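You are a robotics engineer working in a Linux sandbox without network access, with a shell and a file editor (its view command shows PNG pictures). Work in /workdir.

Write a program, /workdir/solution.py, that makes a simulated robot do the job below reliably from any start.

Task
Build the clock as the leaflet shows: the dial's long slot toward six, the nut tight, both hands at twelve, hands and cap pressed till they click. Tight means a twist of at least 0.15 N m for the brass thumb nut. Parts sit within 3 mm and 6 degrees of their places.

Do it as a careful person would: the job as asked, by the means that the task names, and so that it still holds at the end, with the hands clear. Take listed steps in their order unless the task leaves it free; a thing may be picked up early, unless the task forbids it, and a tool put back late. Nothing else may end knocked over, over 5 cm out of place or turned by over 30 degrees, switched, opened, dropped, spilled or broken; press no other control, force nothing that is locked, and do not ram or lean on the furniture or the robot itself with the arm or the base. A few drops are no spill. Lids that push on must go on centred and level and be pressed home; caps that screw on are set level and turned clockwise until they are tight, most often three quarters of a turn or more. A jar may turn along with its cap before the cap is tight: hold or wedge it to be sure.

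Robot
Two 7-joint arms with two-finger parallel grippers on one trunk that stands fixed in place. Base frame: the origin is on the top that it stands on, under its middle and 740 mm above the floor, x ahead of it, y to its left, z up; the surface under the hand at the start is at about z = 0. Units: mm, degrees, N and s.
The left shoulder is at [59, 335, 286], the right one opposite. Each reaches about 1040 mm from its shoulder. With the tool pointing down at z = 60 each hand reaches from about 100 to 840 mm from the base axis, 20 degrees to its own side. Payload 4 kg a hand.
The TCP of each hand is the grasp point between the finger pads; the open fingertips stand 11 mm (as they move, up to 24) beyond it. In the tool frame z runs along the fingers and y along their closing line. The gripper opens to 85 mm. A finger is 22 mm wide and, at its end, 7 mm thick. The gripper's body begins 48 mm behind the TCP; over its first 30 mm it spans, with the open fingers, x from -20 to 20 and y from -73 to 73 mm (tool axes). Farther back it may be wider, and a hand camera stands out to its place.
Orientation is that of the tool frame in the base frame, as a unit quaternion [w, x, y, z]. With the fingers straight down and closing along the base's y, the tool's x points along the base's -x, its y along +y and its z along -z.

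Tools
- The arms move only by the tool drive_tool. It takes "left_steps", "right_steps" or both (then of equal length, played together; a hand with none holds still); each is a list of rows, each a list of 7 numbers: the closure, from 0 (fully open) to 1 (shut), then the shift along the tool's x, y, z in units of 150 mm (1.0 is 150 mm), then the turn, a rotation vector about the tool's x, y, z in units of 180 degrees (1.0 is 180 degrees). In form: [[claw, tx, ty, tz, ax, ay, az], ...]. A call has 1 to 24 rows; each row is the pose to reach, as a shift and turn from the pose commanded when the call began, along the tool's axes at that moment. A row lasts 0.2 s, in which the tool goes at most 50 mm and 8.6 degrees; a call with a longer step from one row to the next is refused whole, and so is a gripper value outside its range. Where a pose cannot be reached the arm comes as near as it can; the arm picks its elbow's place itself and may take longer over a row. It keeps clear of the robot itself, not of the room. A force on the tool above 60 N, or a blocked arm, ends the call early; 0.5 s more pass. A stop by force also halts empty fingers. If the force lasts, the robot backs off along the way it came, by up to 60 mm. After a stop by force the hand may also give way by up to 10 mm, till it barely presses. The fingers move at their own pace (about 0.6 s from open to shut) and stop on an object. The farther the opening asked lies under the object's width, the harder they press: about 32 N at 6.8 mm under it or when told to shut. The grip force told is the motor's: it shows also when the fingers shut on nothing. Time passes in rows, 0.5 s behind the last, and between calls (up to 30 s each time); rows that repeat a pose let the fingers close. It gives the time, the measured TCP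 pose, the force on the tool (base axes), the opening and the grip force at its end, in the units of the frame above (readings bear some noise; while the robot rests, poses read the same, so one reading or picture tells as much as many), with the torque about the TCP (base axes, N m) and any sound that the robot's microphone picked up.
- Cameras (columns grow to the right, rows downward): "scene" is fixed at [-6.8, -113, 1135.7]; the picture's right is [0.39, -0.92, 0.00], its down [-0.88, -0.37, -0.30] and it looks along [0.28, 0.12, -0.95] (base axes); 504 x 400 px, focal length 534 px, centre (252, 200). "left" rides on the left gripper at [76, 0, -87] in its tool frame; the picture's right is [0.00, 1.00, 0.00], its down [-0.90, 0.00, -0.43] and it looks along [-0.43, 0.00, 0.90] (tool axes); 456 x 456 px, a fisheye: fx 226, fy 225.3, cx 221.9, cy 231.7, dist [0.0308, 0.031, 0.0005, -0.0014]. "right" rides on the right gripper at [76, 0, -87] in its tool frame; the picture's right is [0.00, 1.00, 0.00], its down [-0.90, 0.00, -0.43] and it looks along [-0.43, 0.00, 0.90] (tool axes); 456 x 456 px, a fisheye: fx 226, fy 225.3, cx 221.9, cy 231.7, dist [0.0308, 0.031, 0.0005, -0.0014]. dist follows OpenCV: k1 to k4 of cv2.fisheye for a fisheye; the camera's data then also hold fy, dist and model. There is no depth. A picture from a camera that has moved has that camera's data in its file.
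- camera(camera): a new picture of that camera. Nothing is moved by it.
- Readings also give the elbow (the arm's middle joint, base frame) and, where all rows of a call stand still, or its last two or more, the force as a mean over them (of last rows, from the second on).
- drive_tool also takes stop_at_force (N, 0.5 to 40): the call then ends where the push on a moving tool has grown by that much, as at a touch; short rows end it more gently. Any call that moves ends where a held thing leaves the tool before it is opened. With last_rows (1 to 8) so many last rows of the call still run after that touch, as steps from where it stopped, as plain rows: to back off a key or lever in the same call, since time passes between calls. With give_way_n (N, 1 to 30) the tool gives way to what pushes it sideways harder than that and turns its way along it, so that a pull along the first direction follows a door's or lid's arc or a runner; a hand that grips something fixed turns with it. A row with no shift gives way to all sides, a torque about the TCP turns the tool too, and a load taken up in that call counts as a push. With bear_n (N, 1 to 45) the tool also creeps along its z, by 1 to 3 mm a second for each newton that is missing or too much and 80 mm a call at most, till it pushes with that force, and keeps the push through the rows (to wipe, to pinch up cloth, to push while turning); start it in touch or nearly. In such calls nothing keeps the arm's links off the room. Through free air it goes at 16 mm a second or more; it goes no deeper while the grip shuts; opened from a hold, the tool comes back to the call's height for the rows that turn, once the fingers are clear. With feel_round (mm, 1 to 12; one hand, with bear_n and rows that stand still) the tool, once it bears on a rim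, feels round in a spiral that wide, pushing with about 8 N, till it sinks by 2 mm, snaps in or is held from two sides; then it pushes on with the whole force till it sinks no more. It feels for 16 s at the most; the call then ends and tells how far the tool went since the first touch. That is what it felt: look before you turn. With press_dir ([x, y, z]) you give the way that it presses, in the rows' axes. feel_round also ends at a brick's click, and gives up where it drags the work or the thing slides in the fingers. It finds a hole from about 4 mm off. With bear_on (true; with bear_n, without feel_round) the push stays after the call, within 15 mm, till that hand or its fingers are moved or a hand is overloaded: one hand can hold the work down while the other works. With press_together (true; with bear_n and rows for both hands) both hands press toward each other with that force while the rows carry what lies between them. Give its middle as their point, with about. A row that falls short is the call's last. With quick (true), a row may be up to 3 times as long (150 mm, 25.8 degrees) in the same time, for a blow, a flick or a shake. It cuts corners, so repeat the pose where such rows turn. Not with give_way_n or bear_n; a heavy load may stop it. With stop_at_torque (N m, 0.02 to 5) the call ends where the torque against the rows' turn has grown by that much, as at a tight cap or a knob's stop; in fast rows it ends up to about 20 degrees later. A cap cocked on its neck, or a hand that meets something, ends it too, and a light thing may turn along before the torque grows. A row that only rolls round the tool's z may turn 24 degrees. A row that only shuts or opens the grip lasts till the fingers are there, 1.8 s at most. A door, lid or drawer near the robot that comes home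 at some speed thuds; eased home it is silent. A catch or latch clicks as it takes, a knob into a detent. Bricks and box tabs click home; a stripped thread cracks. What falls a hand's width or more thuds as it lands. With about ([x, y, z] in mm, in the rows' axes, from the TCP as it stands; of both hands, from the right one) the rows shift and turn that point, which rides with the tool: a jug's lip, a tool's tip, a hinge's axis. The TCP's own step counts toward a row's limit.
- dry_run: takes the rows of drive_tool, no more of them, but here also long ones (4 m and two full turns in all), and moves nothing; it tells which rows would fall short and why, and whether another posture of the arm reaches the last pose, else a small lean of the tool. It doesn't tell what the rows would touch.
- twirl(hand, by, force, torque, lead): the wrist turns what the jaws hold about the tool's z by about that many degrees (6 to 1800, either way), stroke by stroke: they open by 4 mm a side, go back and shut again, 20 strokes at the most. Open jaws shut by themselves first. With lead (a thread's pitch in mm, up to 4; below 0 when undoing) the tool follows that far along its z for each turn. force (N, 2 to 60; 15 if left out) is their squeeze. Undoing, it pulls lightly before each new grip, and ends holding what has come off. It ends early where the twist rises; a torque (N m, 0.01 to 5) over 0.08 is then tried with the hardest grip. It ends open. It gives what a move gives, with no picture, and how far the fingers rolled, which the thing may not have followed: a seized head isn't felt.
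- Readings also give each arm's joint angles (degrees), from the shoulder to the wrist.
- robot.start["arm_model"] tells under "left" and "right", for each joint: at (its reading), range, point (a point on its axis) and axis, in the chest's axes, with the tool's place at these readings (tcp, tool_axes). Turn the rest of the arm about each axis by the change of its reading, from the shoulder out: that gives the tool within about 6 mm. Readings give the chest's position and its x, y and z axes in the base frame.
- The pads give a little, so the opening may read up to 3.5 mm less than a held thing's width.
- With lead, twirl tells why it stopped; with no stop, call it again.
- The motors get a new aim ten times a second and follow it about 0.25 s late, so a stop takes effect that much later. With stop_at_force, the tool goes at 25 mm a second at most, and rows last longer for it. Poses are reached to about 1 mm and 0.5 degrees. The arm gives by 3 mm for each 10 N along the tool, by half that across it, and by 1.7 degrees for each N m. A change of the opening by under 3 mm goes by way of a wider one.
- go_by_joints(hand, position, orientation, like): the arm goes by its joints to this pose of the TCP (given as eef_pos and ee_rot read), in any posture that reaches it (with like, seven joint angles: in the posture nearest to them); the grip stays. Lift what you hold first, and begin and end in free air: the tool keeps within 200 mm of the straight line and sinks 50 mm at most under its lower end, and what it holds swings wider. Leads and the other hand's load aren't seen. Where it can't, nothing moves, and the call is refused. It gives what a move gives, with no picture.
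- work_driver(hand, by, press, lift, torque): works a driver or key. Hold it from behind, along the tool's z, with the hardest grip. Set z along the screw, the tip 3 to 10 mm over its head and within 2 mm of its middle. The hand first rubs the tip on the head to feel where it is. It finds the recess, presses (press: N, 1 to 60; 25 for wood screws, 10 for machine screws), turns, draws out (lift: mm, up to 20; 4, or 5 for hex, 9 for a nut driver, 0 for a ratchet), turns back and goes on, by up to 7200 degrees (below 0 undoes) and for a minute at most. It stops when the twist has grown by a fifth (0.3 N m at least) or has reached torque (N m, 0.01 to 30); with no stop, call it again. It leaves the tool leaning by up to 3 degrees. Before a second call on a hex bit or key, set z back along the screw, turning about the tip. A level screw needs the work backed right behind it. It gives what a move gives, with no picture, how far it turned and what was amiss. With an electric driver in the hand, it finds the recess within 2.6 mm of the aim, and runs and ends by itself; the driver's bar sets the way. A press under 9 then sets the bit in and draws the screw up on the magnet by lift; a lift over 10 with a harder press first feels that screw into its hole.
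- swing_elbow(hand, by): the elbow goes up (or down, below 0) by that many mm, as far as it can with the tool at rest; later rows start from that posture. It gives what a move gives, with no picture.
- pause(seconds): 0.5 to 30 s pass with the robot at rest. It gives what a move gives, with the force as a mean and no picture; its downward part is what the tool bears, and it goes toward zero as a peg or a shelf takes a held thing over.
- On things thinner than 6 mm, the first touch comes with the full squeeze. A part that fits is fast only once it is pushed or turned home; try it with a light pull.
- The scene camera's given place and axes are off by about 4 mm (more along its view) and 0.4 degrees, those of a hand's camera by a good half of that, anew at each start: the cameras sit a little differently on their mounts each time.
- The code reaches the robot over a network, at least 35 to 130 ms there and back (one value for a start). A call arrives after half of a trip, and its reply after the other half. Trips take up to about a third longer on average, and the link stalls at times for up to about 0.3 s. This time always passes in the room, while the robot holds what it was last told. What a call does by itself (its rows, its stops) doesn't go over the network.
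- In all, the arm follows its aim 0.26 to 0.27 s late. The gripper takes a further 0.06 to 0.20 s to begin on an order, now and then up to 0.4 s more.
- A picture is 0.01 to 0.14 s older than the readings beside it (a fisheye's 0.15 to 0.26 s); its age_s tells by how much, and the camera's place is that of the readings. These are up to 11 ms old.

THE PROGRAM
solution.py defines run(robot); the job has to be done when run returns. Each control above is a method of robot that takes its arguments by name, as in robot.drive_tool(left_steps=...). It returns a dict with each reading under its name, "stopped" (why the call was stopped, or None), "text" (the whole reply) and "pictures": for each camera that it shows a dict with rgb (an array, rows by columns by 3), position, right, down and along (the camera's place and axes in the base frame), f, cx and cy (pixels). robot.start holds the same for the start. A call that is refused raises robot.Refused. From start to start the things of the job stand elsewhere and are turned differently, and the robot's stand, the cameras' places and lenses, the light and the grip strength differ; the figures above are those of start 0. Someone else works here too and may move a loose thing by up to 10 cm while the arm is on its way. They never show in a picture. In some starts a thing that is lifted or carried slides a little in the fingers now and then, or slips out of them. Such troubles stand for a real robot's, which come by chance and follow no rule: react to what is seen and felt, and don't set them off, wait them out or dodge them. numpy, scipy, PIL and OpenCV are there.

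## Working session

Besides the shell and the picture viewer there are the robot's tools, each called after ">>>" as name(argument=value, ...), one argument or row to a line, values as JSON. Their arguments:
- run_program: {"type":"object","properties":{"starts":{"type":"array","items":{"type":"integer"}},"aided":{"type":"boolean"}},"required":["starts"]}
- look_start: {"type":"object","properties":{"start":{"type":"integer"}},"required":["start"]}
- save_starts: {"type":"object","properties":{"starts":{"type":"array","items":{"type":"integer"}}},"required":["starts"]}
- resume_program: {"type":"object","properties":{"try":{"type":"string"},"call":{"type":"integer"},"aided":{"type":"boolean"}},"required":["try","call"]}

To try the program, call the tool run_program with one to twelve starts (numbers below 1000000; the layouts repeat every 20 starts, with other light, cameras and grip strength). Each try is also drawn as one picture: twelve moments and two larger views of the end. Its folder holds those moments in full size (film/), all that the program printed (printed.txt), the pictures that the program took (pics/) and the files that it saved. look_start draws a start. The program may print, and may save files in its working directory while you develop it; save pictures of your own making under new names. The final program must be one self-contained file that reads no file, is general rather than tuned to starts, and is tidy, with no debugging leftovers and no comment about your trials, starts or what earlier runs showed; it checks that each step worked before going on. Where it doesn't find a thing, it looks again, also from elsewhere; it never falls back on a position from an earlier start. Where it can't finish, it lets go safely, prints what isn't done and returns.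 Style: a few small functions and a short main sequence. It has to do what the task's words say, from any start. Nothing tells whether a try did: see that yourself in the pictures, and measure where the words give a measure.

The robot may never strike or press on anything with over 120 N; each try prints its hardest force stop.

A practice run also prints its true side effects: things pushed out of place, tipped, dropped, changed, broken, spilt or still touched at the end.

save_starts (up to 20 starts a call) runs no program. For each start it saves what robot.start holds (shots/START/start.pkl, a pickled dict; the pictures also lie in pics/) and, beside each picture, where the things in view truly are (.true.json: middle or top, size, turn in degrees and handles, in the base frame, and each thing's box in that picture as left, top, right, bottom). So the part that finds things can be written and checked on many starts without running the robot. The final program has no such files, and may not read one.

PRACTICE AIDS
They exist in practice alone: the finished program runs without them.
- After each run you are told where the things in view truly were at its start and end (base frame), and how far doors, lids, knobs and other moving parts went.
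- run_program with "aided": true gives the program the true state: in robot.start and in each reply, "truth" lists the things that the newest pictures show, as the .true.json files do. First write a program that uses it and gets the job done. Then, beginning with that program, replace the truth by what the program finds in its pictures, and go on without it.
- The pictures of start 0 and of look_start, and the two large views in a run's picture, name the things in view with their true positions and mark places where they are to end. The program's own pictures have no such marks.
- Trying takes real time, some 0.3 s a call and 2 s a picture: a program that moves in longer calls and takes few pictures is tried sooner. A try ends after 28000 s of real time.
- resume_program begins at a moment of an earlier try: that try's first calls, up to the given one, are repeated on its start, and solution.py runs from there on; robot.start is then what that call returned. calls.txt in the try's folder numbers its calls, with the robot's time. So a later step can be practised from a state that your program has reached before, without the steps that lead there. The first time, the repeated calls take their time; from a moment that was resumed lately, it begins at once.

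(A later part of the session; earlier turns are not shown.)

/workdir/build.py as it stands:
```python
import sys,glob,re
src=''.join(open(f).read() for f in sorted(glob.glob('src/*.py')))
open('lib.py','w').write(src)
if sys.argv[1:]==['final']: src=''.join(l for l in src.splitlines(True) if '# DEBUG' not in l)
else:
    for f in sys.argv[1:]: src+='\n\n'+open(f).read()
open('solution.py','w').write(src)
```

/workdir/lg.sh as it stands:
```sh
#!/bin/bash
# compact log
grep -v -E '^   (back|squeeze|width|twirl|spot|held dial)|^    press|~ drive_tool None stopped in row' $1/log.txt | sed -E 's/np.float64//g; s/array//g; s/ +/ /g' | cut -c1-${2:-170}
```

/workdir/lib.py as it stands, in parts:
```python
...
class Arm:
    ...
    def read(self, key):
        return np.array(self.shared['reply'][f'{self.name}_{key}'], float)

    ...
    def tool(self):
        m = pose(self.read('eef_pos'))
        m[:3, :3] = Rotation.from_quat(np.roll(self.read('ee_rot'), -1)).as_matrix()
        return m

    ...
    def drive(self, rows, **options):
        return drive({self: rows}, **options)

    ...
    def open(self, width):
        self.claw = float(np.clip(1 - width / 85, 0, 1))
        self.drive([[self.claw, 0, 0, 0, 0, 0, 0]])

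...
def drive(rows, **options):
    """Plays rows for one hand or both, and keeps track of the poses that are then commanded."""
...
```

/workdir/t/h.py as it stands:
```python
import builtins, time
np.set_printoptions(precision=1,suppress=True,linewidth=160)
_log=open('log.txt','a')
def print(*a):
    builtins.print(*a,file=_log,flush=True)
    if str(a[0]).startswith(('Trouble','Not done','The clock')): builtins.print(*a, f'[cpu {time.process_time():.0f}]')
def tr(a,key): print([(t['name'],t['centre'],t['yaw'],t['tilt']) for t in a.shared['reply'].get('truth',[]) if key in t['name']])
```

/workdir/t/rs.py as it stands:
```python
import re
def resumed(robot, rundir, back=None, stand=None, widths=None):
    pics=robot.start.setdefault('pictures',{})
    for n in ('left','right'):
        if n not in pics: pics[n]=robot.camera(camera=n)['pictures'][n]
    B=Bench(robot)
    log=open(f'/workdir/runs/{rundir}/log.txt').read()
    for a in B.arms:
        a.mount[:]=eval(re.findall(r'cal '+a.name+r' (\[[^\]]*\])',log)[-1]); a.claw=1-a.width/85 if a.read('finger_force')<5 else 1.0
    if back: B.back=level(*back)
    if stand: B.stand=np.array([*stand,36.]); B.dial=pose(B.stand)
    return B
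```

```bash
cd /workdir && sed -E 's/np.float64//g; s/array//g; s/ +/ /g' runs/062_start138/log.txt | cut -c1-170 | head -110
```

```text
 spot (([ 412., -326., 36.]), (0.0)) 3.12
 cal right [-0.61, -0.72, -4.43, -0.51, 0.08, 0.0] [351.5 -29.4] -0.1 0.91 0.52
 cal left [-0.49, 0.49, -4.25, -0.6, 0.26, 0.02] [350.2 -29.4] 0.2 0.86 0.39
== done finding the parts 77.0
 spot (([ 415., -329., 36.]), (0.0)) 1.64
 dial [ 414.4 -327.6 35.5] 3.4 0.3 0.87
 cradle [([100., 15.]), ([280., 15.])] -3.256514136935607
 closing 1.5 -0.6 [-0.2 -0.3 -1.2] [0.7 0.5 0.1]
 closing 0.8 -0.3 [ 0.4 -0.1 0.1] [-0.3 0.1 0. ]
 closing 0.1 0.5 [0.2 0.2 0.2] [ 0.7 -0.2 0.1]
 closing -0.6 -0.1 [0.2 0. 0.4] [ 0.3 0.1 -0.5]
 closing -1.3 1.7 [ 0.3 0.7 -1. ] [-0.5 -1.2 0. ]
 closing -2.0 3.6 [ 0.3 1.5 -1.5] [-0.7 -2.3 -0.6]
 closing -2.7 6.3 [0.3 3.8 0.9] [-0.3 -2.7 -0.6]
 closing -3.4 8.0 [ 0.8 3.6 -0.3] [-0.1 -4.7 -0.3]
 closing -4.1 10.4 [-0.5 4.9 1.4] [-0.2 -5.6 0.5]
 closing -4.8 12.0 [ 0.2 5.5 -0.7] [ 0.7 -6.6 -0.1]
 squeeze 11.9
 squeeze 12.5
 squeeze 11.7
 squeeze 10.2
 squeeze -0.7
Trouble: the dial slipped from the hands.
 spot (([ 388., -178., 24.]), (0.0)) 3.96
 spot (([ 388., -178., 24.]), (0.0)) 1.47
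 dial [ 388.3 -177. 21.4] -5.3 0.8 0.83
 cradle [([105., 0.]), ([285., 0.])] 5.591620722487477
 closing 1.5 0.6 [0. 0.1 0.6] [-0.1 -0.5 0.8]
 closing 0.8 -0.2 [-0.3 -0.6 0.3] [ 0.5 -0.2 0.3]
 closing 0.1 -0.1 [-0.1 -0.3 0. ] [-0.3 -0.3 0.5]
 closing -0.6 2.5 [-0.6 0.1 -0.5] [ 0.3 -2.3 0.8]
 closing -1.3 4.3 [-0.5 2.9 -0.6] [ 1.3 -1.1 -0.8]
 closing -2.0 5.4 [-2.2 2.6 -0.1] [ 1.7 -2. -1.1]
 closing -2.7 7.6 [-1.9 3.6 0.7] [ 1.5 -3.3 -0.2]
 closing -3.4 9.2 [-0.4 4. 0.8] [ 1. -5.2 -0.7]
 closing -4.1 12.7 [-1.8 5.1 0. ] [ 2. -7. -1.3]
 squeeze 10.1
 squeeze 11.9
 squeeze 12.3
 squeeze 0.6
Trouble: the dial slipped from the hands.
 spot (([ 380., -118., 24.]), (0.0)) 2.85
 spot (([ 380. , -120.1, 23.5]), (12.0)) 1.72
 dial [ 381.2 -116.6 25.5] -8.6 6.8 0.92
 cradle [([105., 15.]), ([275., 15.])] 8.733870406395681
 ~ drive_tool None stopped in row 8 (right hand): the force on the tool changed by as muc
Trouble: the fingers met something beside the dial.
 spot (([ 384., -118., 24.]), (0.0)) 2.88
 spot (([ 383.4, -117.4, 24.1]), (12.0)) 1.78
 dial [ 381.1 -116.6 25.5] -8.5 6.8 0.82
 cradle [([110., 15.]), ([285., 0.])] 8.634733174851618
 closing 1.5 0.6 [ 0. -0.9 -0.4] [ 1. -1.2 -0.2]
 closing 0.8 -0.5 [-0.3 0. -0.6] [ 0. 0.6 -0.1]
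 closing 0.1 1.8 [-0.3 0.2 -0.9] [ 0. -1.7 0.4]
 closing -0.6 -0.3 [-0.1 -0.7 0.9] [-0.4 -0.4 0.2]
 closing -1.3 2.5 [ 0.1 1.4 -0.6] [-1.2 -1.6 -0.6]
 closing -2.0 6.1 [1.6 3.6 1.1] [ 0. -3.2 -0.9]
 closing -2.7 7.3 [0. 3.8 0. ] [-0.5 -4. -0.8]
 closing -3.4 10.0 [0.2 4.1 0.8] [ 1.1 -6.1 -0.1]
 closing -4.1 12.2 [-0.9 6.1 2.9] [ 1. -5.9 -1.8]
 squeeze 1.0
Trouble: the dial slipped from the hands.
 spot (([ 380., -118., 24.]), (0.0)) 3.88
 spot (([ 380. , -120.1, 23.5]), (12.0)) 1.69
 dial [ 380.9 -119. 25.3] -9.8 6.8 0.9
 cradle [([105., 15.]), ([285., 0.])] 9.922582974874189
 closing 1.5 -0.3 [-0.4 -1.2 0.1] [-0.2 -0.8 0.2]
 closing 0.8 -0.3 [ 0.1 -0.5 0.6] [-0.3 -0.2 -0.7]
 closing 0.1 2.3 [1.3 0.3 0. ] [ 0.2 -2.4 -0.3]
 closing -0.6 3.0 [1. 1.3 0.1] [ 0.7 -1.9 -0.2]
 closing -1.3 5.1 [0.6 2.6 0.7] [-1.1 -3.1 -0.4]
 closing -2.0 7.0 [1. 4.1 0.7] [-0.7 -3.6 0.2]
 closing -2.7 10.7 [0.1 5.8 0.9] [-0.1 -5.3 -0.1]
 closing -3.4 10.1 [1. 4.4 0.5] [ 0.2 -6.1 -2.1]
 closing -4.1 15.6 [-1.2 7.3 1.2] [ 0.8 -8.1 -2.3]
 squeeze 15.0
 squeeze 12.3
 squeeze 10.0
 squeeze 14.1
 squeeze 9.9
 squeeze 12.4
 squeeze 13.6
 held dial [-0.3 -0.6 -1.3] [ 0.5 0.1 -2. ] 0.72
 back [351.1 -29. ] 0.5 0.73
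 lower [0. 0.] -0.9 (([-0.3, 2.4]), ([-1.2, 5.9, -0.1])) (([-0.3, -2.7]), ([ 1.1, -7.6, -0.4]))
 spot (([350.2, -30.6, 36. ]), (0.0)) 1.56
 dial [349.4 -29.3 34.4] 0.4 0.7 0.76
 back [350.4 -29.1] 0.3 0.82
== done the dial on the shaft 533.4
 spot (([350.4, -29.1, 36. ]), (0.0)) 1.65
 dial [349.1 -28.3 33.9] 0.5 0.4 0.77
 back [350.3 -28. ] 0.3 0.89
== done the long slot toward six 539.8
 saw nut right [ 391. -215. 10.] (([ 390.5, -212.3, 12.1]), (0.0)) [(0.0, 0.83, 0.85), (2.0, 0.83, 0.87), (42.0, 0.44, 0.87), (2.0, 0.85, 0.86)]
 pick right lean 0.0 yaw 105.0 cost 0.3
 width 24.2 23.2
 back [351.9 -28.5] 0.0 0.97
 held nut [-0.7 -0.9 -0. ] [-0. -0. -0.] 0.78
 ~ drive_tool None stopped in row 13 (right hand): the force on the tool changed by as mu
 lower [0. 0.] 0.4 (([-0.5, 0.3]), ([ 0.1, -0.1, 0.5]))
 twirl [351.2 -29.1 72. ] [ 0. 0. -0.] None
 back [351.6 -28.8] -0.1 0.91
 on shaft nut [ 0. -0.2 44.7] 0.0 0.97 0.73
 twirl [351.4 -28.7 71. ] [0. 0. 0.] None
 twirl [351.3 -28.7 69.9] [ 0. -0. -0.] None
 twirl [351.2 -28.8 69.3] [-0. 0.1 0. ] None
 twirl [351.6 -28.6 68.9] [-0. 0. 0.] None
 twirl [351.9 -28.7 67.1] [0. 0. 0.] None
 ~ twirl None the twist at the wrist rose to the torque asked for
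 twirl [351.9 -28.9 67.1] [-0. -0. 0.] the twist at the wrist rose to the torque asked for
```

View /workdir/runs/062_start136/film.png

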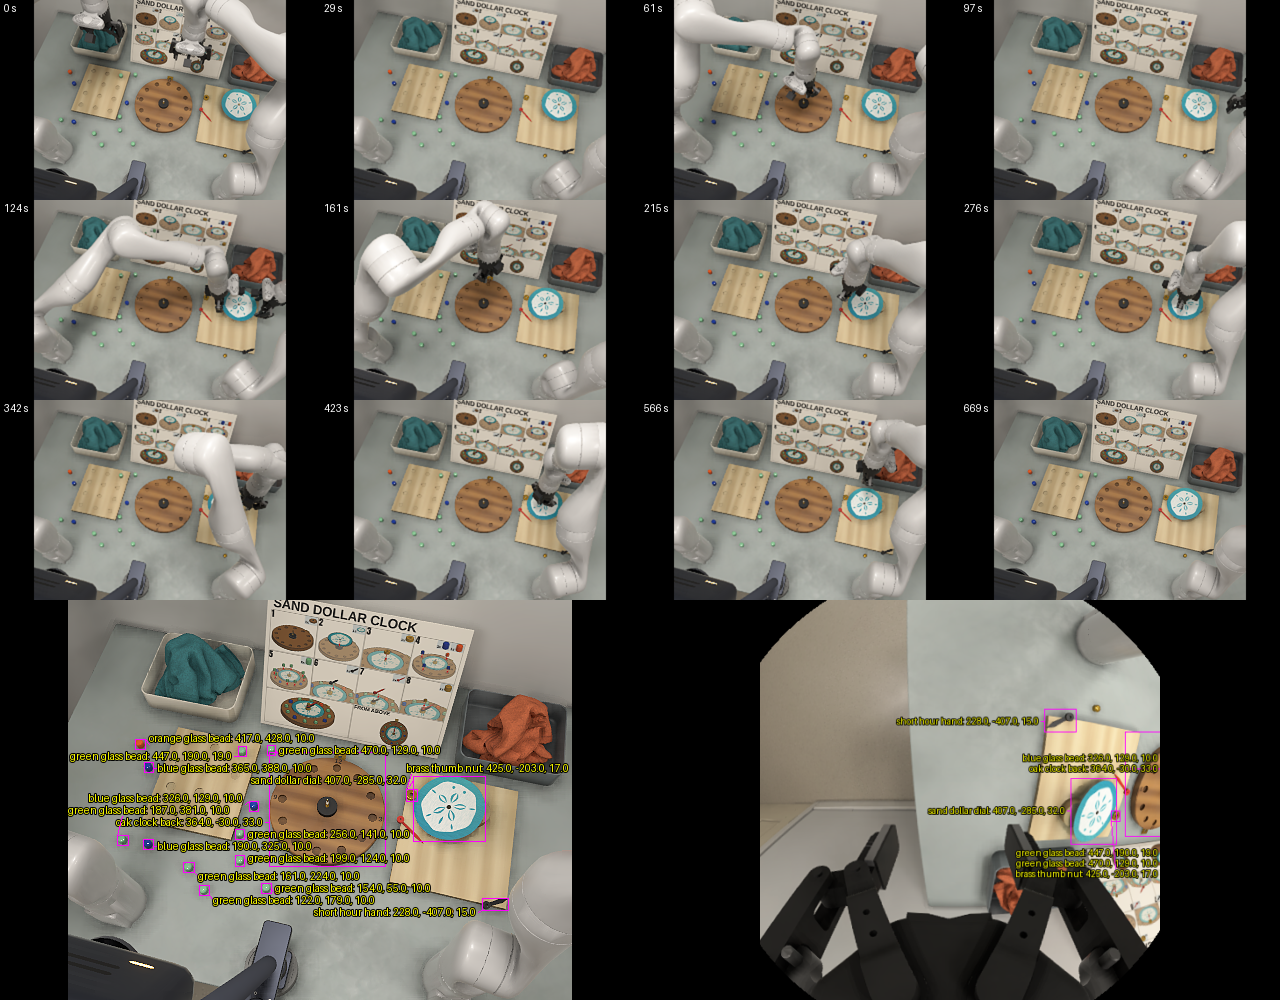

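```bash
cd /workdir && for r in runs/0{35,45,48,53,57,62}_*; do echo "$(basename $r) $(grep -E '^   cradle' $r/log.txt | head -1 | sed -E 's/array//g; s/[][(),]//g; s/ +/ /g' | cut -c8-45) | $(awk '/squeeze/{printf "%s ",$2} /Trouble|held dial/{exit}' $r/log.txt) | $(grep -E 'slipped|thud' $r/log.txt | sed -E 's/Trouble: the //; s/ slipped.*//; s/.*thud.*/thud/' | tr '\n' ',')"; done; sed -n 60,100p runs/062_start136/calls.txt | cut -c1-150
```

```text
035_start62  105. 15. 285. 15. 0.0 | 10.231137411596544 8.951127334000702 9.945207160221777 10.33638641273135 9.387947676276761  | 
035_start65  95. 15. 275. 15. 0.09685198886899116 | 13.11237808493038 11.44573567953552 12.219602072299388 10.527600691122988 13.683527083066997  | 
035_start66  105. 15. 285. 15. 20.0 | 10.533503775201485 8.989842595434576 8.263821870061085 7.385664046495845 9.177784827222236  | hour hand,
035_start68  100. 15. 280. 15. 40.0 | 10.360829707189048 8.335169470040752 7.740991409217514 8.397247102549096 8.01613469316782  | thud,minute hand,
035_start70  110. 15. 285. 15. -3.2284942866035635 | 10.820294358674682 9.414157121937427 10.113757182800601 9.715371956804734 8.7826184240135  | nut,
035_start74  105. 15. 285. 15. -0.6380276861500818 | 16.493495542766027 12.912069463934712 14.165593251133135 15.616188766916812 16.655040098417672  | 
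035_start75  105. 37. 285. 15. -0.3063000080200595 | -0.19005394486034657  | dial,
035_start77  105. 22. 285. 15. 0.0 | 12.647845571676637 12.891755185734636 14.747627041996877 14.644611468056063 13.860515763011803  | 
045_start80  95. 15. 275. 15. 20.0 | 9.9 13.0 11.5 11.7 13.5 14.1 12.3 12.4 11.0 10.0  | 
045_start81  105. 15. 285. 15. 1.5786747974090076 | 10.7 12.7 10.0 9.9 13.9 8.9 13.2 12.1 11.6 10.7  | 
045_start83  105. 15. 285. 15. -1.0495561248827983 | 11.8 14.2 13.0 10.3 12.4 13.1 10.5 11.8 9.7 11.8  | 
045_start84  105. 15. 285. 15. -0.0686750758806908 | 12.1 13.0 11.6 11.3 10.4 14.6 11.9 12.3 10.8 12.1  | 
045_start87  105. 22. 285. 15. -0.3101746443931290 | 12.0 12.7 11.5 11.2 11.2 7.8 11.8 12.5 12.7 9.4  | 
045_start89  105. 22. 285. 15. 2.5422389725545713 | 8.2 9.5 11.3 11.8 11.3 10.5 10.2 11.6 12.3 11.7  | 
045_start91  105. 15. 285. 15. -2.5714978235426713 | 12.1 12.1 9.4 10.9 12.3 11.5 11.7 12.3 11.4 13.2  | nut,
045_start92  95. 15. 275. 15. -0.2488895988347508 | 11.1 12.1 9.5 11.9 13.6 11.9 11.3 11.5 13.2 13.4  | 
045_start95  105. 37. 285. 15. -0.3290857305239001 |  | 
048_start115  105. 37. 285. 15. -0.4340599707351771 | 10.8 12.9 -0.8  | dial,
048_start82  105. 15. 285. 15. 0.0 | 10.5 12.4 13.1 13.0 8.3 15.3 10.8 12.0 10.5 12.5  | 
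048_start86  105. 15. 285. 15. 20.0 | 10.4 8.4 11.9 14.6 10.3 10.5 12.4 15.5 10.6 10.0  | 
048_start88  100. 15. 280. 15. 20.0 | 10.3 14.0 9.7 11.6 11.3 13.3 12.6 13.3 11.5 11.8  | 
048_start93  105. 15. 285. 15. -0.4141641060135157 | 10.3 11.3 11.7 10.4 11.8 13.4 10.7 11.3 14.3 8.8  | 
048_start96  105. 15. 285. 15. 0.13265385511945738 | 10.2 10.5 11.7 12.5 12.3 12.1 13.9 10.4 9.6 12.1  | 
048_start97  105. 15. 285. 15. 0.0 | 11.8 12.3 10.1 12.8 12.6 11.6 11.6 11.5 12.0 13.7  | 
048_start98  105. 15. 285. 15. -3.51861559918342 | 10.1 11.5 10.7 12.9 15.4 10.6 11.2 9.7 12.5 12.6  | 
048_start99  105. 15. 285. 15. -0.3533393036527172 | 9.5 13.0 10.5 13.2 13.1 10.2 11.8 12.9 10.5 11.8  | 
053_start100  95. 15. 275. 15. 20.0 | 13.1 12.0 13.1 12.7 9.9 12.6 13.7 10.7 11.2 12.3 10.9  | 
053_start102  105. 15. 285. 15. 0.0 | 10.8 10.4 10.9 11.9 13.9 10.8 12.8 11.2 12.4 10.0  | 
053_start106  105. 15. 285. 15. 20.0 | 10.1 13.1 10.1 12.1 9.6 11.0 12.5 12.3 13.3 8.5  | nut,
053_start107  105. 22. 285. 15. -0.2441111235012556 | 13.0 11.0 11.0 13.6 10.4 9.8 8.6 10.2 9.6 12.2  | 
053_start108  100. 15. 280. 15. 20.0 | 14.1 12.3 12.6 12.3 12.0 11.1 12.7 12.2 10.7 11.0  | 
053_start112  105. 15. 285. 15. 0.05259681732798071 | 14.0 10.6 13.2 13.5 8.7 13.1 10.7 13.8 10.5 11.3  | 
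053_start113  105. 22. 285. 15. -0.4295128968240931 | 12.5 13.8 11.1 10.7 11.3 11.3 12.4 13.1 9.3 12.7  | 
053_start117  105. 22. 285. 15. 0.0 | 13.3 11.7 11.1 9.6 12.1 11.8 10.5 12.2 12.3 12.0  | 
053_start135  100. 37. 280. 30. -0.2708655487192004 | 5.5 4.0 7.5 5.9 5.3 4.7 3.3 6.3 6.2 4.0  | 
057_start120  105. 15. 285. 15. 20.0 | 12.7 12.0 11.7 12.8 10.8 12.3 12.9 10.4 11.8 13.9  | 
057_start121  105. 15. 285. 15. 0.886991450445322 | 11.2 12.8 10.5 13.3 11.8 11.1 9.2 13.5 12.6 9.3  | 
057_start122  105. 15. 285. 15. 0.0 | 15.8 14.1 12.4 13.6 13.8 13.3 12.5 11.6 12.9 11.7  | 
057_start123  105. 15. 285. 15. -1.1958637752651953 | 8.9 13.2 11.5 7.8 11.6 12.1 13.5 14.3 10.4 10.2  | 
057_start124  105. 15. 285. 15. 0.21043480449057483 | 13.0 12.1 12.3 11.1 12.2 13.3 12.3 11.6 10.3 12.4  | cap,
057_start125  95. 15. 275. 15. -0.1458121790266773 | 11.0 14.3 11.1 11.7 11.4 13.4 13.9 13.1 11.1 9.7  | 
057_start126  105. 15. 285. 15. 20.0 | 10.5 13.8 10.1 8.8 11.3 11.7 12.2 0.0  | dial,
057_start127  105. 22. 285. 15. 0.4269590288636209 | 11.4 10.3 11.7 11.3 10.1 12.6 8.8 11.9 15.2 12.4  | 
057_start128  100. 15. 280. 15. 20.0 | 10.9 11.5 13.2 10.6 12.1 12.6 14.4 11.6 9.7 11.3  | nut,
057_start129  105. 22. 285. 15. 2.389242375726525 | 11.4 11.1 13.6 10.3 10.9 9.5 13.4 11.6 12.6 13.2  | 
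062_start130  110. 15. 285. 15. -3.12757070602197 | 12.8 10.1 12.9 13.3 11.3 10.6 13.4 13.3 11.5 10.5  | 
062_start131  105. 15. 285. 15. -2.4904731959295248 | 7.6 11.2 14.8 11.4 11.4 9.8 11.7 13.6 12.2 12.3  | 
062_start132  105. 15. 285. 15. -0.6589678404378958 | 11.7 12.3 11.4 10.5 12.7 12.3 11.6 11.7 12.2 12.3  | hour hand,
062_start133  105. 15. 285. 15. -0.5566763982474754 | 11.5 10.6 11.9 11.9 11.1 13.8 11.9 11.4 11.3 9.5  | 
062_start134  100. 15. 280. 15. -0.5156938820104529 | 11.9 12.5 11.3 11.8 10.1 12.2 14.7 14.1 12.2 14.2  | 
062_start136  95. 15. 275. 15. -0.5992928985543244 | 14.1 14.3 0.3  | dial,
062_start137  105. 15. 285. 15. 0.0 | 10.1 11.5 12.1 8.8 12.6 11.6 11.8 13.0 10.7  | 
062_start138  100. 15. 280. 15. -3.256514136935607 | 11.9 12.5 11.7 10.2 -0.7  | dial,dial,dial,
062_start139  105. 15. 285. 15. -0.5463828158975161 | 13.1 13.1 13.1 10.8 11.9 13.8 11.0 12.5 14.3 10.5  | 
062_start155  100. 37. 280. 30. -0.4472676159549280 | 5.5 7.6 6.4 6.1 6.1 9.3 5.5 5.1 7.8 4.6  | 
60 106.8 s go_by_joints
61 111.1 s go_by_joints
62 113.4 s drive_tool
63 116.3 s drive_tool
64 117.4 s drive_tool
65 118.2 s drive_tool
66 119.0 s drive_tool
67 119.8 s drive_tool
68 120.6 s drive_tool
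69 121.4 s drive_tool
70 122.3 s drive_tool
71 123.1 s drive_tool
72 123.9 s drive_tool
73 124.7 s drive_tool
74 127.7 s drive_tool
75 128.9 s drive_tool
76 132.8 s drive_tool
77 133.8 s drive_tool
78 134.8 s drive_tool
79 136.4 s drive_tool
80 139.6 s drive_tool
81 140.8 s drive_tool
82 144.3 s go_by_joints
83 150.1 s go_by_joints
84 150.2 s camera
85 152.7 s go_by_joints
86 152.8 s camera
87 157.1 s go_by_joints
88 157.1 s camera
89 161.1 s go_by_joints
90 161.2 s camera
91 165.0 s go_by_joints
92 167.7 s drive_tool
93 170.3 s drive_tool
94 170.4 s camera
95 173.1 s drive_tool
96 173.1 s camera
97 177.6 s drive_tool
98 177.7 s camera
99 181.5 s go_by_joints
100 181.6 s camera
```

```bash
cd /workdir && cat > t/e63.py <<'E'
def run(robot):
    for n in ('left','right','scene'):
        r=robot.camera(camera=n)
        builtins.print([(t['name'],t['centre'],t['yaw'],t['tilt']) for t in r.get('truth',[]) if 'dial' in t['name']])
    r=robot.pause(seconds=1)
    builtins.print({k:v for k,v in r.items() if 'force' in k or 'pos' in k or 'width' in k})
E
python3 build.py t/h.py t/e63.py; sed -n 74,84p runs/062_start138/calls.txt | tr '\n' ';'
```

```text
74 132.7 s drive_tool;75 133.9 s drive_tool;76 137.1 s drive_tool;77 140.4 s drive_tool;78 144.5 s drive_tool;79 145.5 s drive_tool;80 146.5 s drive_tool;81 148.1 s drive_tool;82 150.8 s drive_tool;83 152.0 s drive_tool;84 155.1 s go_by_joints;
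```

>>> resume_program(
  try="062_start136",
  call=79,
  aided=true,
)

```text
start 136: the program ran to its end; ended at 139 s after 4 calls; force stops 0; side effects: none; picture: runs/063_start136/film.png
truly, at the start (base frame, mm): oak clock back middle [364.0, -30.0, 33.0], turned -90.0 degrees; orange glass bead middle [417.0, 428.0, 10.0], turned 21.0 degrees; green glass bead middle [187.0, 381.0, 10.0], turned -20.0 degrees; green glass bead middle [199.0, 124.0, 10.0], turned 166.0 degrees; blue glass bead middle [326.0, 129.0, 10.0], turned -156.0 degrees; green glass bead middle [161.0, 224.0, 10.0], turned 164.0 degrees; green glass bead middle [256.0, 141.0, 10.0], turned 155.0 degrees; blue glass bead middle [190.0, 325.0, 10.0], turned 68.0 degrees; green glass bead middle [122.0, 179.0, 10.0], turned 101.0 degrees; green glass bead middle [447.0, 190.0, 19.0], turned -39.0 degrees; blue glass bead middle [365.0, 388.0, 10.0], turned -106.0 degrees; green glass bead middle [154.0, 55.0, 10.0], turned 99.0 degrees; green glass bead middle [470.0, 129.0, 10.0], turned -176.0 degrees; sand dollar dial middle [413.0, -345.0, 38.0], turned -90.0 degrees; brass thumb nut middle [425.0, -206.0, 17.0], turned 101.0 degrees; short hour hand middle [231.0, -412.0, 15.0], turned -149.0 degrees
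truly, at the end (base frame, mm): oak clock back middle [364.0, -30.0, 33.0], turned -90.0 degrees; green glass bead middle [187.0, 381.0, 10.0], turned -20.0 degrees; green glass bead middle [199.0, 124.0, 10.0], turned 166.0 degrees; blue glass bead middle [326.0, 129.0, 10.0], turned -156.0 degrees; green glass bead middle [161.0, 224.0, 10.0], turned 164.0 degrees; green glass bead middle [256.0, 141.0, 10.0], turned 155.0 degrees; blue glass bead middle [190.0, 325.0, 10.0], turned 68.0 degrees; green glass bead middle [122.0, 179.0, 10.0], turned 101.0 degrees; green glass bead middle [447.0, 190.0, 19.0], turned -39.0 degrees; green glass bead middle [154.0, 55.0, 10.0], turned 99.0 degrees; green glass bead middle [470.0, 129.0, 10.0], turned -176.0 degrees; sand dollar dial middle [408.0, -289.0, 32.0], turned -111.0 degrees; brass thumb nut middle [425.0, -206.0, 17.0], turned 101.0 degrees; short hour hand middle [231.0, -412.0, 15.0], turned -149.0 degrees; long minute hand middle [344.0, -217.0, 15.0], turned 140.0 degrees; brass centre cap middle [191.0, -321.0, 6.0], turned 122.0 degrees
[('sand dollar dial', [408.0, -289.0, 32.0], -111.0, 14)]
[('sand dollar dial', [408.0, -289.0, 32.0], -111.0, 14)]
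[('sand dollar dial', [408.0, -289.0, 32.0], -111.0, 14)]
{'left_eef_pos': [396.8, -216.6, 130.0], 'left_contact_force': [-0.5, 0.2, -0.3], 'left_mean force': [0.0, 0.15, 0.13], 'left_gripper_width': 72.3, 'left_finger_force': 0.0, 'right_eef_pos': [409.7, -368.7, 130.0], 'right_contact_force': [-0.5, 0.6, -0.7], 'right_mean force': [-0.24, 0.07, -0.08], 'right_gripper_width': 71.6, 'right_finger_force': 0.1, 'chest position': [-0.1, 0.1, 285.8]}
```

>>> resume_program(
  try="062_start136",
  call=76,
  aided=true,
)

```text
start 136: the program ran to its end; ended at 135 s after 4 calls; force stops 0; side effects: none; picture: runs/064_start136/film.png
truly, at the start (base frame, mm): oak clock back middle [364.0, -30.0, 33.0], turned -90.0 degrees; orange glass bead middle [417.0, 428.0, 10.0], turned 21.0 degrees; green glass bead middle [187.0, 381.0, 10.0], turned -20.0 degrees; green glass bead middle [199.0, 124.0, 10.0], turned 166.0 degrees; blue glass bead middle [326.0, 129.0, 10.0], turned -156.0 degrees; green glass bead middle [161.0, 224.0, 10.0], turned 164.0 degrees; green glass bead middle [256.0, 141.0, 10.0], turned 155.0 degrees; blue glass bead middle [190.0, 325.0, 10.0], turned 68.0 degrees; green glass bead middle [122.0, 179.0, 10.0], turned 101.0 degrees; green glass bead middle [447.0, 190.0, 19.0], turned -39.0 degrees; blue glass bead middle [365.0, 388.0, 10.0], turned -106.0 degrees; green glass bead middle [154.0, 55.0, 10.0], turned 99.0 degrees; green glass bead middle [470.0, 129.0, 10.0], turned -176.0 degrees; sand dollar dial middle [413.0, -345.0, 38.0], turned -90.0 degrees; brass thumb nut middle [425.0, -206.0, 17.0], turned 101.0 degrees; short hour hand middle [231.0, -412.0, 15.0], turned -149.0 degrees
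truly, at the end (base frame, mm): oak clock back middle [364.0, -30.0, 33.0], turned -90.0 degrees; green glass bead middle [187.0, 381.0, 10.0], turned -20.0 degrees; green glass bead middle [199.0, 124.0, 10.0], turned 166.0 degrees; blue glass bead middle [326.0, 129.0, 10.0], turned -156.0 degrees; green glass bead middle [161.0, 224.0, 10.0], turned 164.0 degrees; green glass bead middle [256.0, 141.0, 10.0], turned 155.0 degrees; blue glass bead middle [190.0, 325.0, 10.0], turned 68.0 degrees; green glass bead middle [122.0, 179.0, 10.0], turned 101.0 degrees; green glass bead middle [447.0, 190.0, 19.0], turned -39.0 degrees; green glass bead middle [154.0, 55.0, 10.0], turned 99.0 degrees; green glass bead middle [470.0, 129.0, 10.0], turned -176.0 degrees; sand dollar dial middle [408.0, -289.0, 32.0], turned -111.0 degrees; brass thumb nut middle [425.0, -206.0, 17.0], turned 101.0 degrees; short hour hand middle [231.0, -412.0, 15.0], turned -149.0 degrees; long minute hand middle [344.0, -217.0, 15.0], turned 140.0 degrees; brass centre cap middle [191.0, -321.0, 6.0], turned 122.0 degrees
[('sand dollar dial', [409.0, -289.0, 33.0], -111.0, 15)]
[('sand dollar dial', [408.0, -289.0, 32.0], -111.0, 14)]
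[('sand dollar dial', [409.0, -289.0, 32.0], -111.0, 14)]
{'left_eef_pos': [397.0, -216.9, 97.6], 'left_contact_force': [-0.5, 0.2, -0.3], 'left_mean force': [0.0, 0.15, 0.13], 'left_gripper_width': 66.3, 'left_finger_force': 0.0, 'right_eef_pos': [409.9, -368.4, 97.2], 'right_contact_force': [0.3, 0.3, 0.3], 'right_mean force': [-0.14, 0.15, -0.18], 'right_gripper_width': 65.6, 'right_finger_force': 0.1, 'chest position': [-0.1, 0.1, 285.8]}
```

```bash
cd /workdir && cat > t/e65.py <<'E'
def run(robot):
    B=resumed(robot,'062_start136')
    L,R=B.arms
    def rep(tag):
        r=robot.camera(camera='right')
        builtins.print(tag,[(t['centre'],t['yaw'],t['tilt']) for t in r.get('truth',[]) if 'dial' in t['name']], L.tool[:3,3],R.tool[:3,3],L.read('contact_force'),R.read('contact_force'),L.width,R.width)
    for a in B.arms: a.claw=1-66/85
    robot.camera(camera='left')
    rep('start')
    step=np.array([-10.3,52.6,0])
    def rows(a,share,count):
        s=a.tool[:3,:3].T@step*share
        return [[a.claw,*(s*k/count/150),0,0,0] for k in range(1,count+1)]
    for k in range(7):
        r=drive({a:rows(a,1/7,2) for a in B.arms}); rep(k)
    robot.camera(camera='left')
    for k in range(2):
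        r=drive({a:rows(a,1,14) for a in B.arms}); rep(k)
E
python3 build.py t/h.py t/rs.py t/e65.py
```

```text
(no output)
```

>>> resume_program(
  try="062_start136",
  call=75,
  aided=true,
)

```text
start 136: the program ran to its end; ended at 145 s after 23 calls; force stops 0; side effects: clock dial is still touched; picture: runs/065_start136/film.png
truly, at the start (base frame, mm): oak clock back middle [364.0, -30.0, 33.0], turned -90.0 degrees; orange glass bead middle [417.0, 428.0, 10.0], turned 21.0 degrees; green glass bead middle [187.0, 381.0, 10.0], turned -20.0 degrees; green glass bead middle [199.0, 124.0, 10.0], turned 166.0 degrees; blue glass bead middle [326.0, 129.0, 10.0], turned -156.0 degrees; green glass bead middle [161.0, 224.0, 10.0], turned 164.0 degrees; green glass bead middle [256.0, 141.0, 10.0], turned 155.0 degrees; blue glass bead middle [190.0, 325.0, 10.0], turned 68.0 degrees; green glass bead middle [122.0, 179.0, 10.0], turned 101.0 degrees; green glass bead middle [447.0, 190.0, 19.0], turned -39.0 degrees; blue glass bead middle [365.0, 388.0, 10.0], turned -106.0 degrees; green glass bead middle [154.0, 55.0, 10.0], turned 99.0 degrees; green glass bead middle [470.0, 129.0, 10.0], turned -176.0 degrees; sand dollar dial middle [413.0, -345.0, 38.0], turned -90.0 degrees; brass thumb nut middle [425.0, -206.0, 17.0], turned 101.0 degrees; short hour hand middle [231.0, -412.0, 15.0], turned -149.0 degrees
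truly, at the end (base frame, mm): oak clock back middle [364.0, -30.0, 33.0], turned -90.0 degrees; orange glass bead middle [417.0, 428.0, 10.0], turned 21.0 degrees; green glass bead middle [187.0, 381.0, 10.0], turned -20.0 degrees; green glass bead middle [199.0, 124.0, 10.0], turned 166.0 degrees; blue glass bead middle [326.0, 129.0, 10.0], turned -156.0 degrees; green glass bead middle [161.0, 224.0, 10.0], turned 164.0 degrees; green glass bead middle [256.0, 141.0, 10.0], turned 155.0 degrees; blue glass bead middle [190.0, 325.0, 10.0], turned 68.0 degrees; green glass bead middle [122.0, 179.0, 10.0], turned 101.0 degrees; green glass bead middle [447.0, 190.0, 19.0], turned -39.0 degrees; blue glass bead middle [365.0, 388.0, 10.0], turned -106.0 degrees; green glass bead middle [154.0, 55.0, 10.0], turned 99.0 degrees; green glass bead middle [470.0, 129.0, 10.0], turned -176.0 degrees; sand dollar dial middle [385.0, -187.0, 89.0], turned -94.0 degrees; short hour hand middle [231.0, -412.0, 15.0], turned -149.0 degrees; long minute hand middle [344.0, -217.0, 15.0], turned 140.0 degrees
start [([414.0, -345.0, 91.0], -91.0, 0)] [ 407.7 -266.1   95.2] [ 420.5 -424.2   97.1] [ 0.   7.5 -1.3] [-0.9 -6.3 -0.8] 67.1 66.0
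0 [([412.0, -337.0, 91.0], -91.0, 1)] [ 406.4 -258.6   94.9] [ 418.9 -416.6   97.6] [ 0.9  7.7 -0.5] [-1.8 -6.8 -1.1] 67.1 66.0
1 [([410.0, -330.0, 91.0], -91.0, 1)] [ 404.7 -251.3   94.5] [ 417.5 -409.4   97.1] [ 0.3  6.5 -0.8] [-0.7 -6.9 -0.6] 67.1 66.0
2 [([409.0, -322.0, 91.0], -91.0, 1)] [ 403.7 -243.5   94.2] [ 416.4 -401.7   97.1] [ 0.7  6.4 -1.8] [-1.9 -6.6  0.3] 67.1 66.0
3 [([408.0, -314.0, 91.0], -91.0, 1)] [ 402.6 -235.4   94.3] [ 414.9 -393.7   97.8] [1.  8.1 0.2] [-0.8 -7.4 -0.6] 67.1 66.0
4 [([409.0, -307.0, 89.0], -93.0, 2)] [ 399.9 -227.9   94. ] [ 414.1 -387.    97.8] [-0.1  7.7 -1.2] [ 0.5 -6.4 -0.9] 66.5 66.0
5 [([407.0, -300.0, 89.0], -94.0, 2)] [ 398.5 -220.8   93.9] [ 412.  -379.5   97.8] [ 1.   7.2 -0.8] [-0.9 -7.7 -1.5] 66.5 66.0
6 [([406.0, -292.0, 89.0], -94.0, 2)] [ 396.9 -213.2   93.9] [ 410.5 -371.8   97.6] [-0.2  7.7 -1.6] [-0.5 -6.9 -1.1] 66.5 66.0
0 [([395.0, -239.0, 90.0], -94.0, 2)] [ 387.3 -160.5   94.3] [ 399.8 -319.1   98.2] [-0.3  7.1 -2.2] [-0.3 -7.8 -1.2] 66.5 66.0
1 [([385.0, -187.0, 89.0], -94.0, 3)] [ 376.8 -108.1   93.8] [ 389.  -266.4   98.4] [ 0.1  7.  -0.8] [ 1.4 -7.  -1. ] 66.5 66.0
```

```bash
cd /workdir && ls runs/065_start136/pics | grep png | tr '\n' ' '; python3 - <<'P'
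from PIL import Image
import glob
f=sorted(glob.glob('runs/065_start136/pics/*.png'))
L=[x for x in f if 'left' in x][-2:]; R=[x for x in f if 'right' in x]
R=[R[-10],R[-3]]
W=Image.new('RGB',(1400,900))
for k,x in enumerate([L[0],R[0],L[1],R[1]]):
    W.paste(Image.open(x).convert('RGB').crop((50,150,400,375)).resize((700,450),Image.LANCZOS),(k%2*700,k//2*450))
W.save('v/a.png')
P
```

```text
094_left.png 095_right.png 096_left.png 097_right.png 099_right.png 102_right.png 104_right.png 106_right.png 108_right.png 110_right.png 113_right.png 114_left.png 116_right.png 118_right.png 
```

View /workdir/v/a.png

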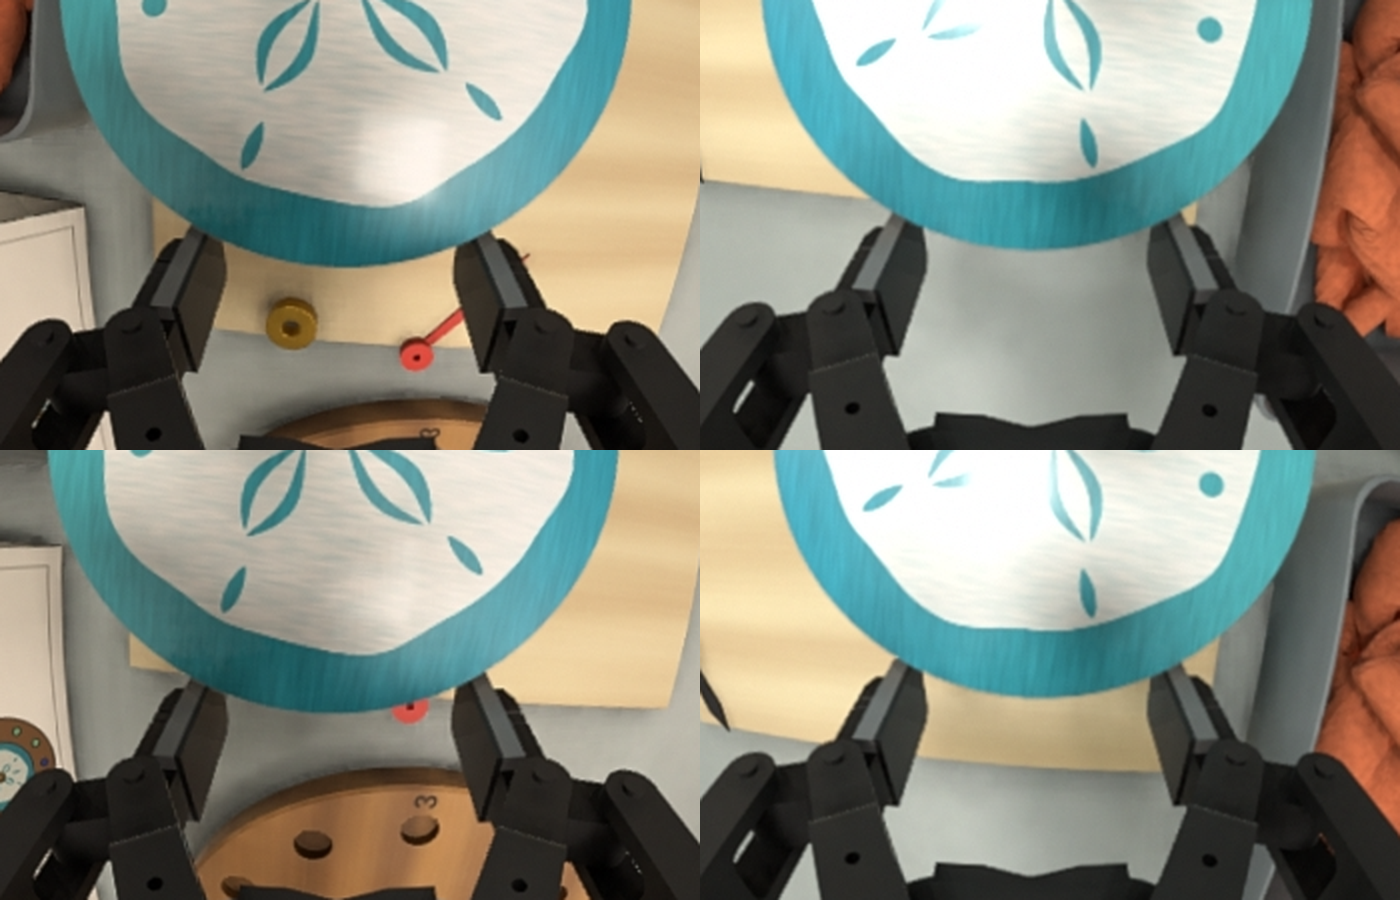

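```bash
cd /workdir && bash lg.sh runs/062_start155 190 | awk '/done the green bead at 8/{f=1} f' | head -60; bash lg.sh runs/062_start155 190 | grep -n -E 'Trouble|done|~ .*(thud|pop)' | head -40
```

```text
== done the green bead at 8 1464.3
 saw green bead left [491. 17. 10.] (([490.1, 19.1, 0.5]), (0.0)) [(0.0, 0.7, 0.64), (20.0, 0.59, 0.65), (52.0, 0.58, 0.63), (175.0, 0.77, 0.63)]
 pick left lean 12.0 yaw -0.0 cost 10.9
 held green bead [ 0.1 -0.2 0. ] [ 0. -0. 0.] 0.63
 lower [0. 0.] 0.5 (([0.5, 0.8]), ([-2.5, 0.9, 1.2]))
 socket 10 [-0.7 0.2] 0.73 0.94
== done the green bead at 10 1499.7
 saw green bead right [ 353. -230. 47.] None [(0.0, 0.0, 0.53), (180.0, 0.0, 0.54), (25.0, 0.0, 0.52), (25.0, 0.0, 0.51)]
 saw green bead right [ 353. -230. 47.] None [(0.0, 0.0, 0.51), (25.0, 0.0, 0.54), (180.0, 0.0, 0.52), (25.0, 0.0, 0.51)]
Trouble: no green bead is to be found.
 socket 11 [-1. -0.4] 0.44 0.26
 socket 11 [ 0.5 -0. ] 0.39 0.33
 saw green bead right [ 353. -231. 47.] None [(0.0, 0.12, 0.5), (24.0, 0.21, 0.52), (24.0, 0.13, 0.51), (60.0, 0.13, 0.5)]
 saw green bead right [ 352. -231. 47.] None [(0.0, 0.04, 0.52), (24.0, 0.04, 0.54), (179.0, 0.04, 0.52), (27.0, 0.04, 0.51)]
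Trouble: no green bead is to be found.
 socket 11 [-0.4 -0.4] 0.45 0.27
 socket 11 [-0.5 0.2] 0.32 0.39
 saw green bead right [ 354. -231. 47.] None [(0.0, 0.1, 0.52), (26.0, 0.1, 0.55), (179.0, 0.1, 0.54), (26.0, 0.09, 0.53)]
 saw green bead right [ 354. -231. 47.] None [(0.0, 0.0, 0.52), (26.0, 0.03, 0.54), (179.0, 0.06, 0.53), (25.0, 0.01, 0.52)]
Trouble: no green bead is to be found.
 socket 11 [-0.9 -0. ] 0.42 0.31
 socket 11 [ 0.5 -0.2] 0.39 0.3
 saw green bead right [ 354. -230. 47.] None [(0.0, 0.0, 0.52), (25.0, 0.0, 0.51), (25.0, 0.0, 0.5), (180.0, 0.0, 0.5)]
 saw green bead right [ 352. -231. 47.] None [(0.0, 0.01, 0.51), (180.0, 0.0, 0.51), (25.0, 0.01, 0.51), (26.0, 0.01, 0.51)]
Trouble: no green bead is to be found.
 socket 11 [-0.9 -0.8] 0.47 0.24
 socket 11 [-0.2 0.6] 0.31 0.43
 saw green bead right [ 353. -230. 47.] None [(0.0, 0.0, 0.52), (25.0, 0.0, 0.53), (180.0, 0.0, 0.52), (25.0, 0.0, 0.51)]
 saw green bead right [ 353. -231. 47.] None [(0.0, 0.0, 0.52), (25.0, 0.0, 0.52), (180.0, 0.0, 0.52), (25.0, 0.0, 0.51)]
Trouble: no green bead is to be found.
 socket 11 [-0.5 0.8] 0.41 0.41
 socket 11 [-0. -0.6] 0.39 0.36
 saw green bead right [ 355. -229. 47.] None [(0.0, 0.0, 0.51), (27.0, 0.04, 0.52), (25.0, 0.04, 0.52), (180.0, 0.0, 0.52)]
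 saw green bead right [ 354. -230. 47.] None [(0.0, 0.13, 0.53), (174.0, 0.13, 0.53), (24.0, 0.22, 0.52), (26.0, 0.22, 0.52)]
Trouble: no green bead is to be found.
 socket 11 [-3.4 -1.3] 0.42 0.45
 socket 11 [1.1 0.2] 0.4 0.31
 saw green bead right [ 356. -230. 47.] None [(0.0, 0.0, 0.55), (180.0, 0.0, 0.55), (25.0, 0.0, 0.54), (25.0, 0.0, 0.53)]
 saw green bead right [ 354. -230. 47.] None [(0.0, 0.06, 0.55), (177.0, 0.08, 0.56), (26.0, 0.08, 0.55), (26.0, 0.07, 0.54)]
Trouble: no green bead is to be found.
 socket 11 [0.2 0.7] 0.4 0.33
 socket 11 [ 0.3 -0.5] 0.42 0.17
 saw green bead right [ 354. -230. 47.] None [(0.0, 0.04, 0.52), (24.0, 0.04, 0.53), (178.0, 0.04, 0.53), (26.0, 0.04, 0.51)]
 saw green bead right [ 354. -230. 47.] None [(0.0, 0.0, 0.53), (25.0, 0.0, 0.54), (180.0, 0.0, 0.52), (25.0, 0.0, 0.52)]
Trouble: no green bead is to be found.
Not done: the green bead at 11, the hour hand, the minute hand, the cap.
3:== done finding the parts 77.6
15:== done the dial on the shaft 179.8
17:== done the long slot toward six 186.5
36:== done the nut tight 617.9
48:Trouble: the orange bead is not in its socket.
61:Trouble: the orange bead does not go into its socket.
71:Trouble: the orange bead is not in its socket.
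79:== done the orange bead at 12 1020.5
85:== done the blue bead at 3 1058.1
91:== done the blue bead at 6 1104.0
97:== done the blue bead at 9 1134.0
103:== done the green bead at 1 1178.6
106:Trouble: the green bead is not in the fingers.
119:== done the green bead at 2 1312.5
125:== done the green bead at 4 1347.8
131:== done the green bead at 5 1387.2
139:== done the green bead at 7 1427.8
145:== done the green bead at 8 1464.3
151:== done the green bead at 10 1499.7
154:Trouble: no green bead is to be found.
159:Trouble: no green bead is to be found.
164:Trouble: no green bead is to be found.
169:Trouble: no green bead is to be found.
174:Trouble: no green bead is to be found.
179:Trouble: no green bead is to be found.
184:Trouble: no green bead is to be found.
189:Trouble: no green bead is to be found.
190:Not done: the green bead at 11, the hour hand, the minute hand, the cap.
```

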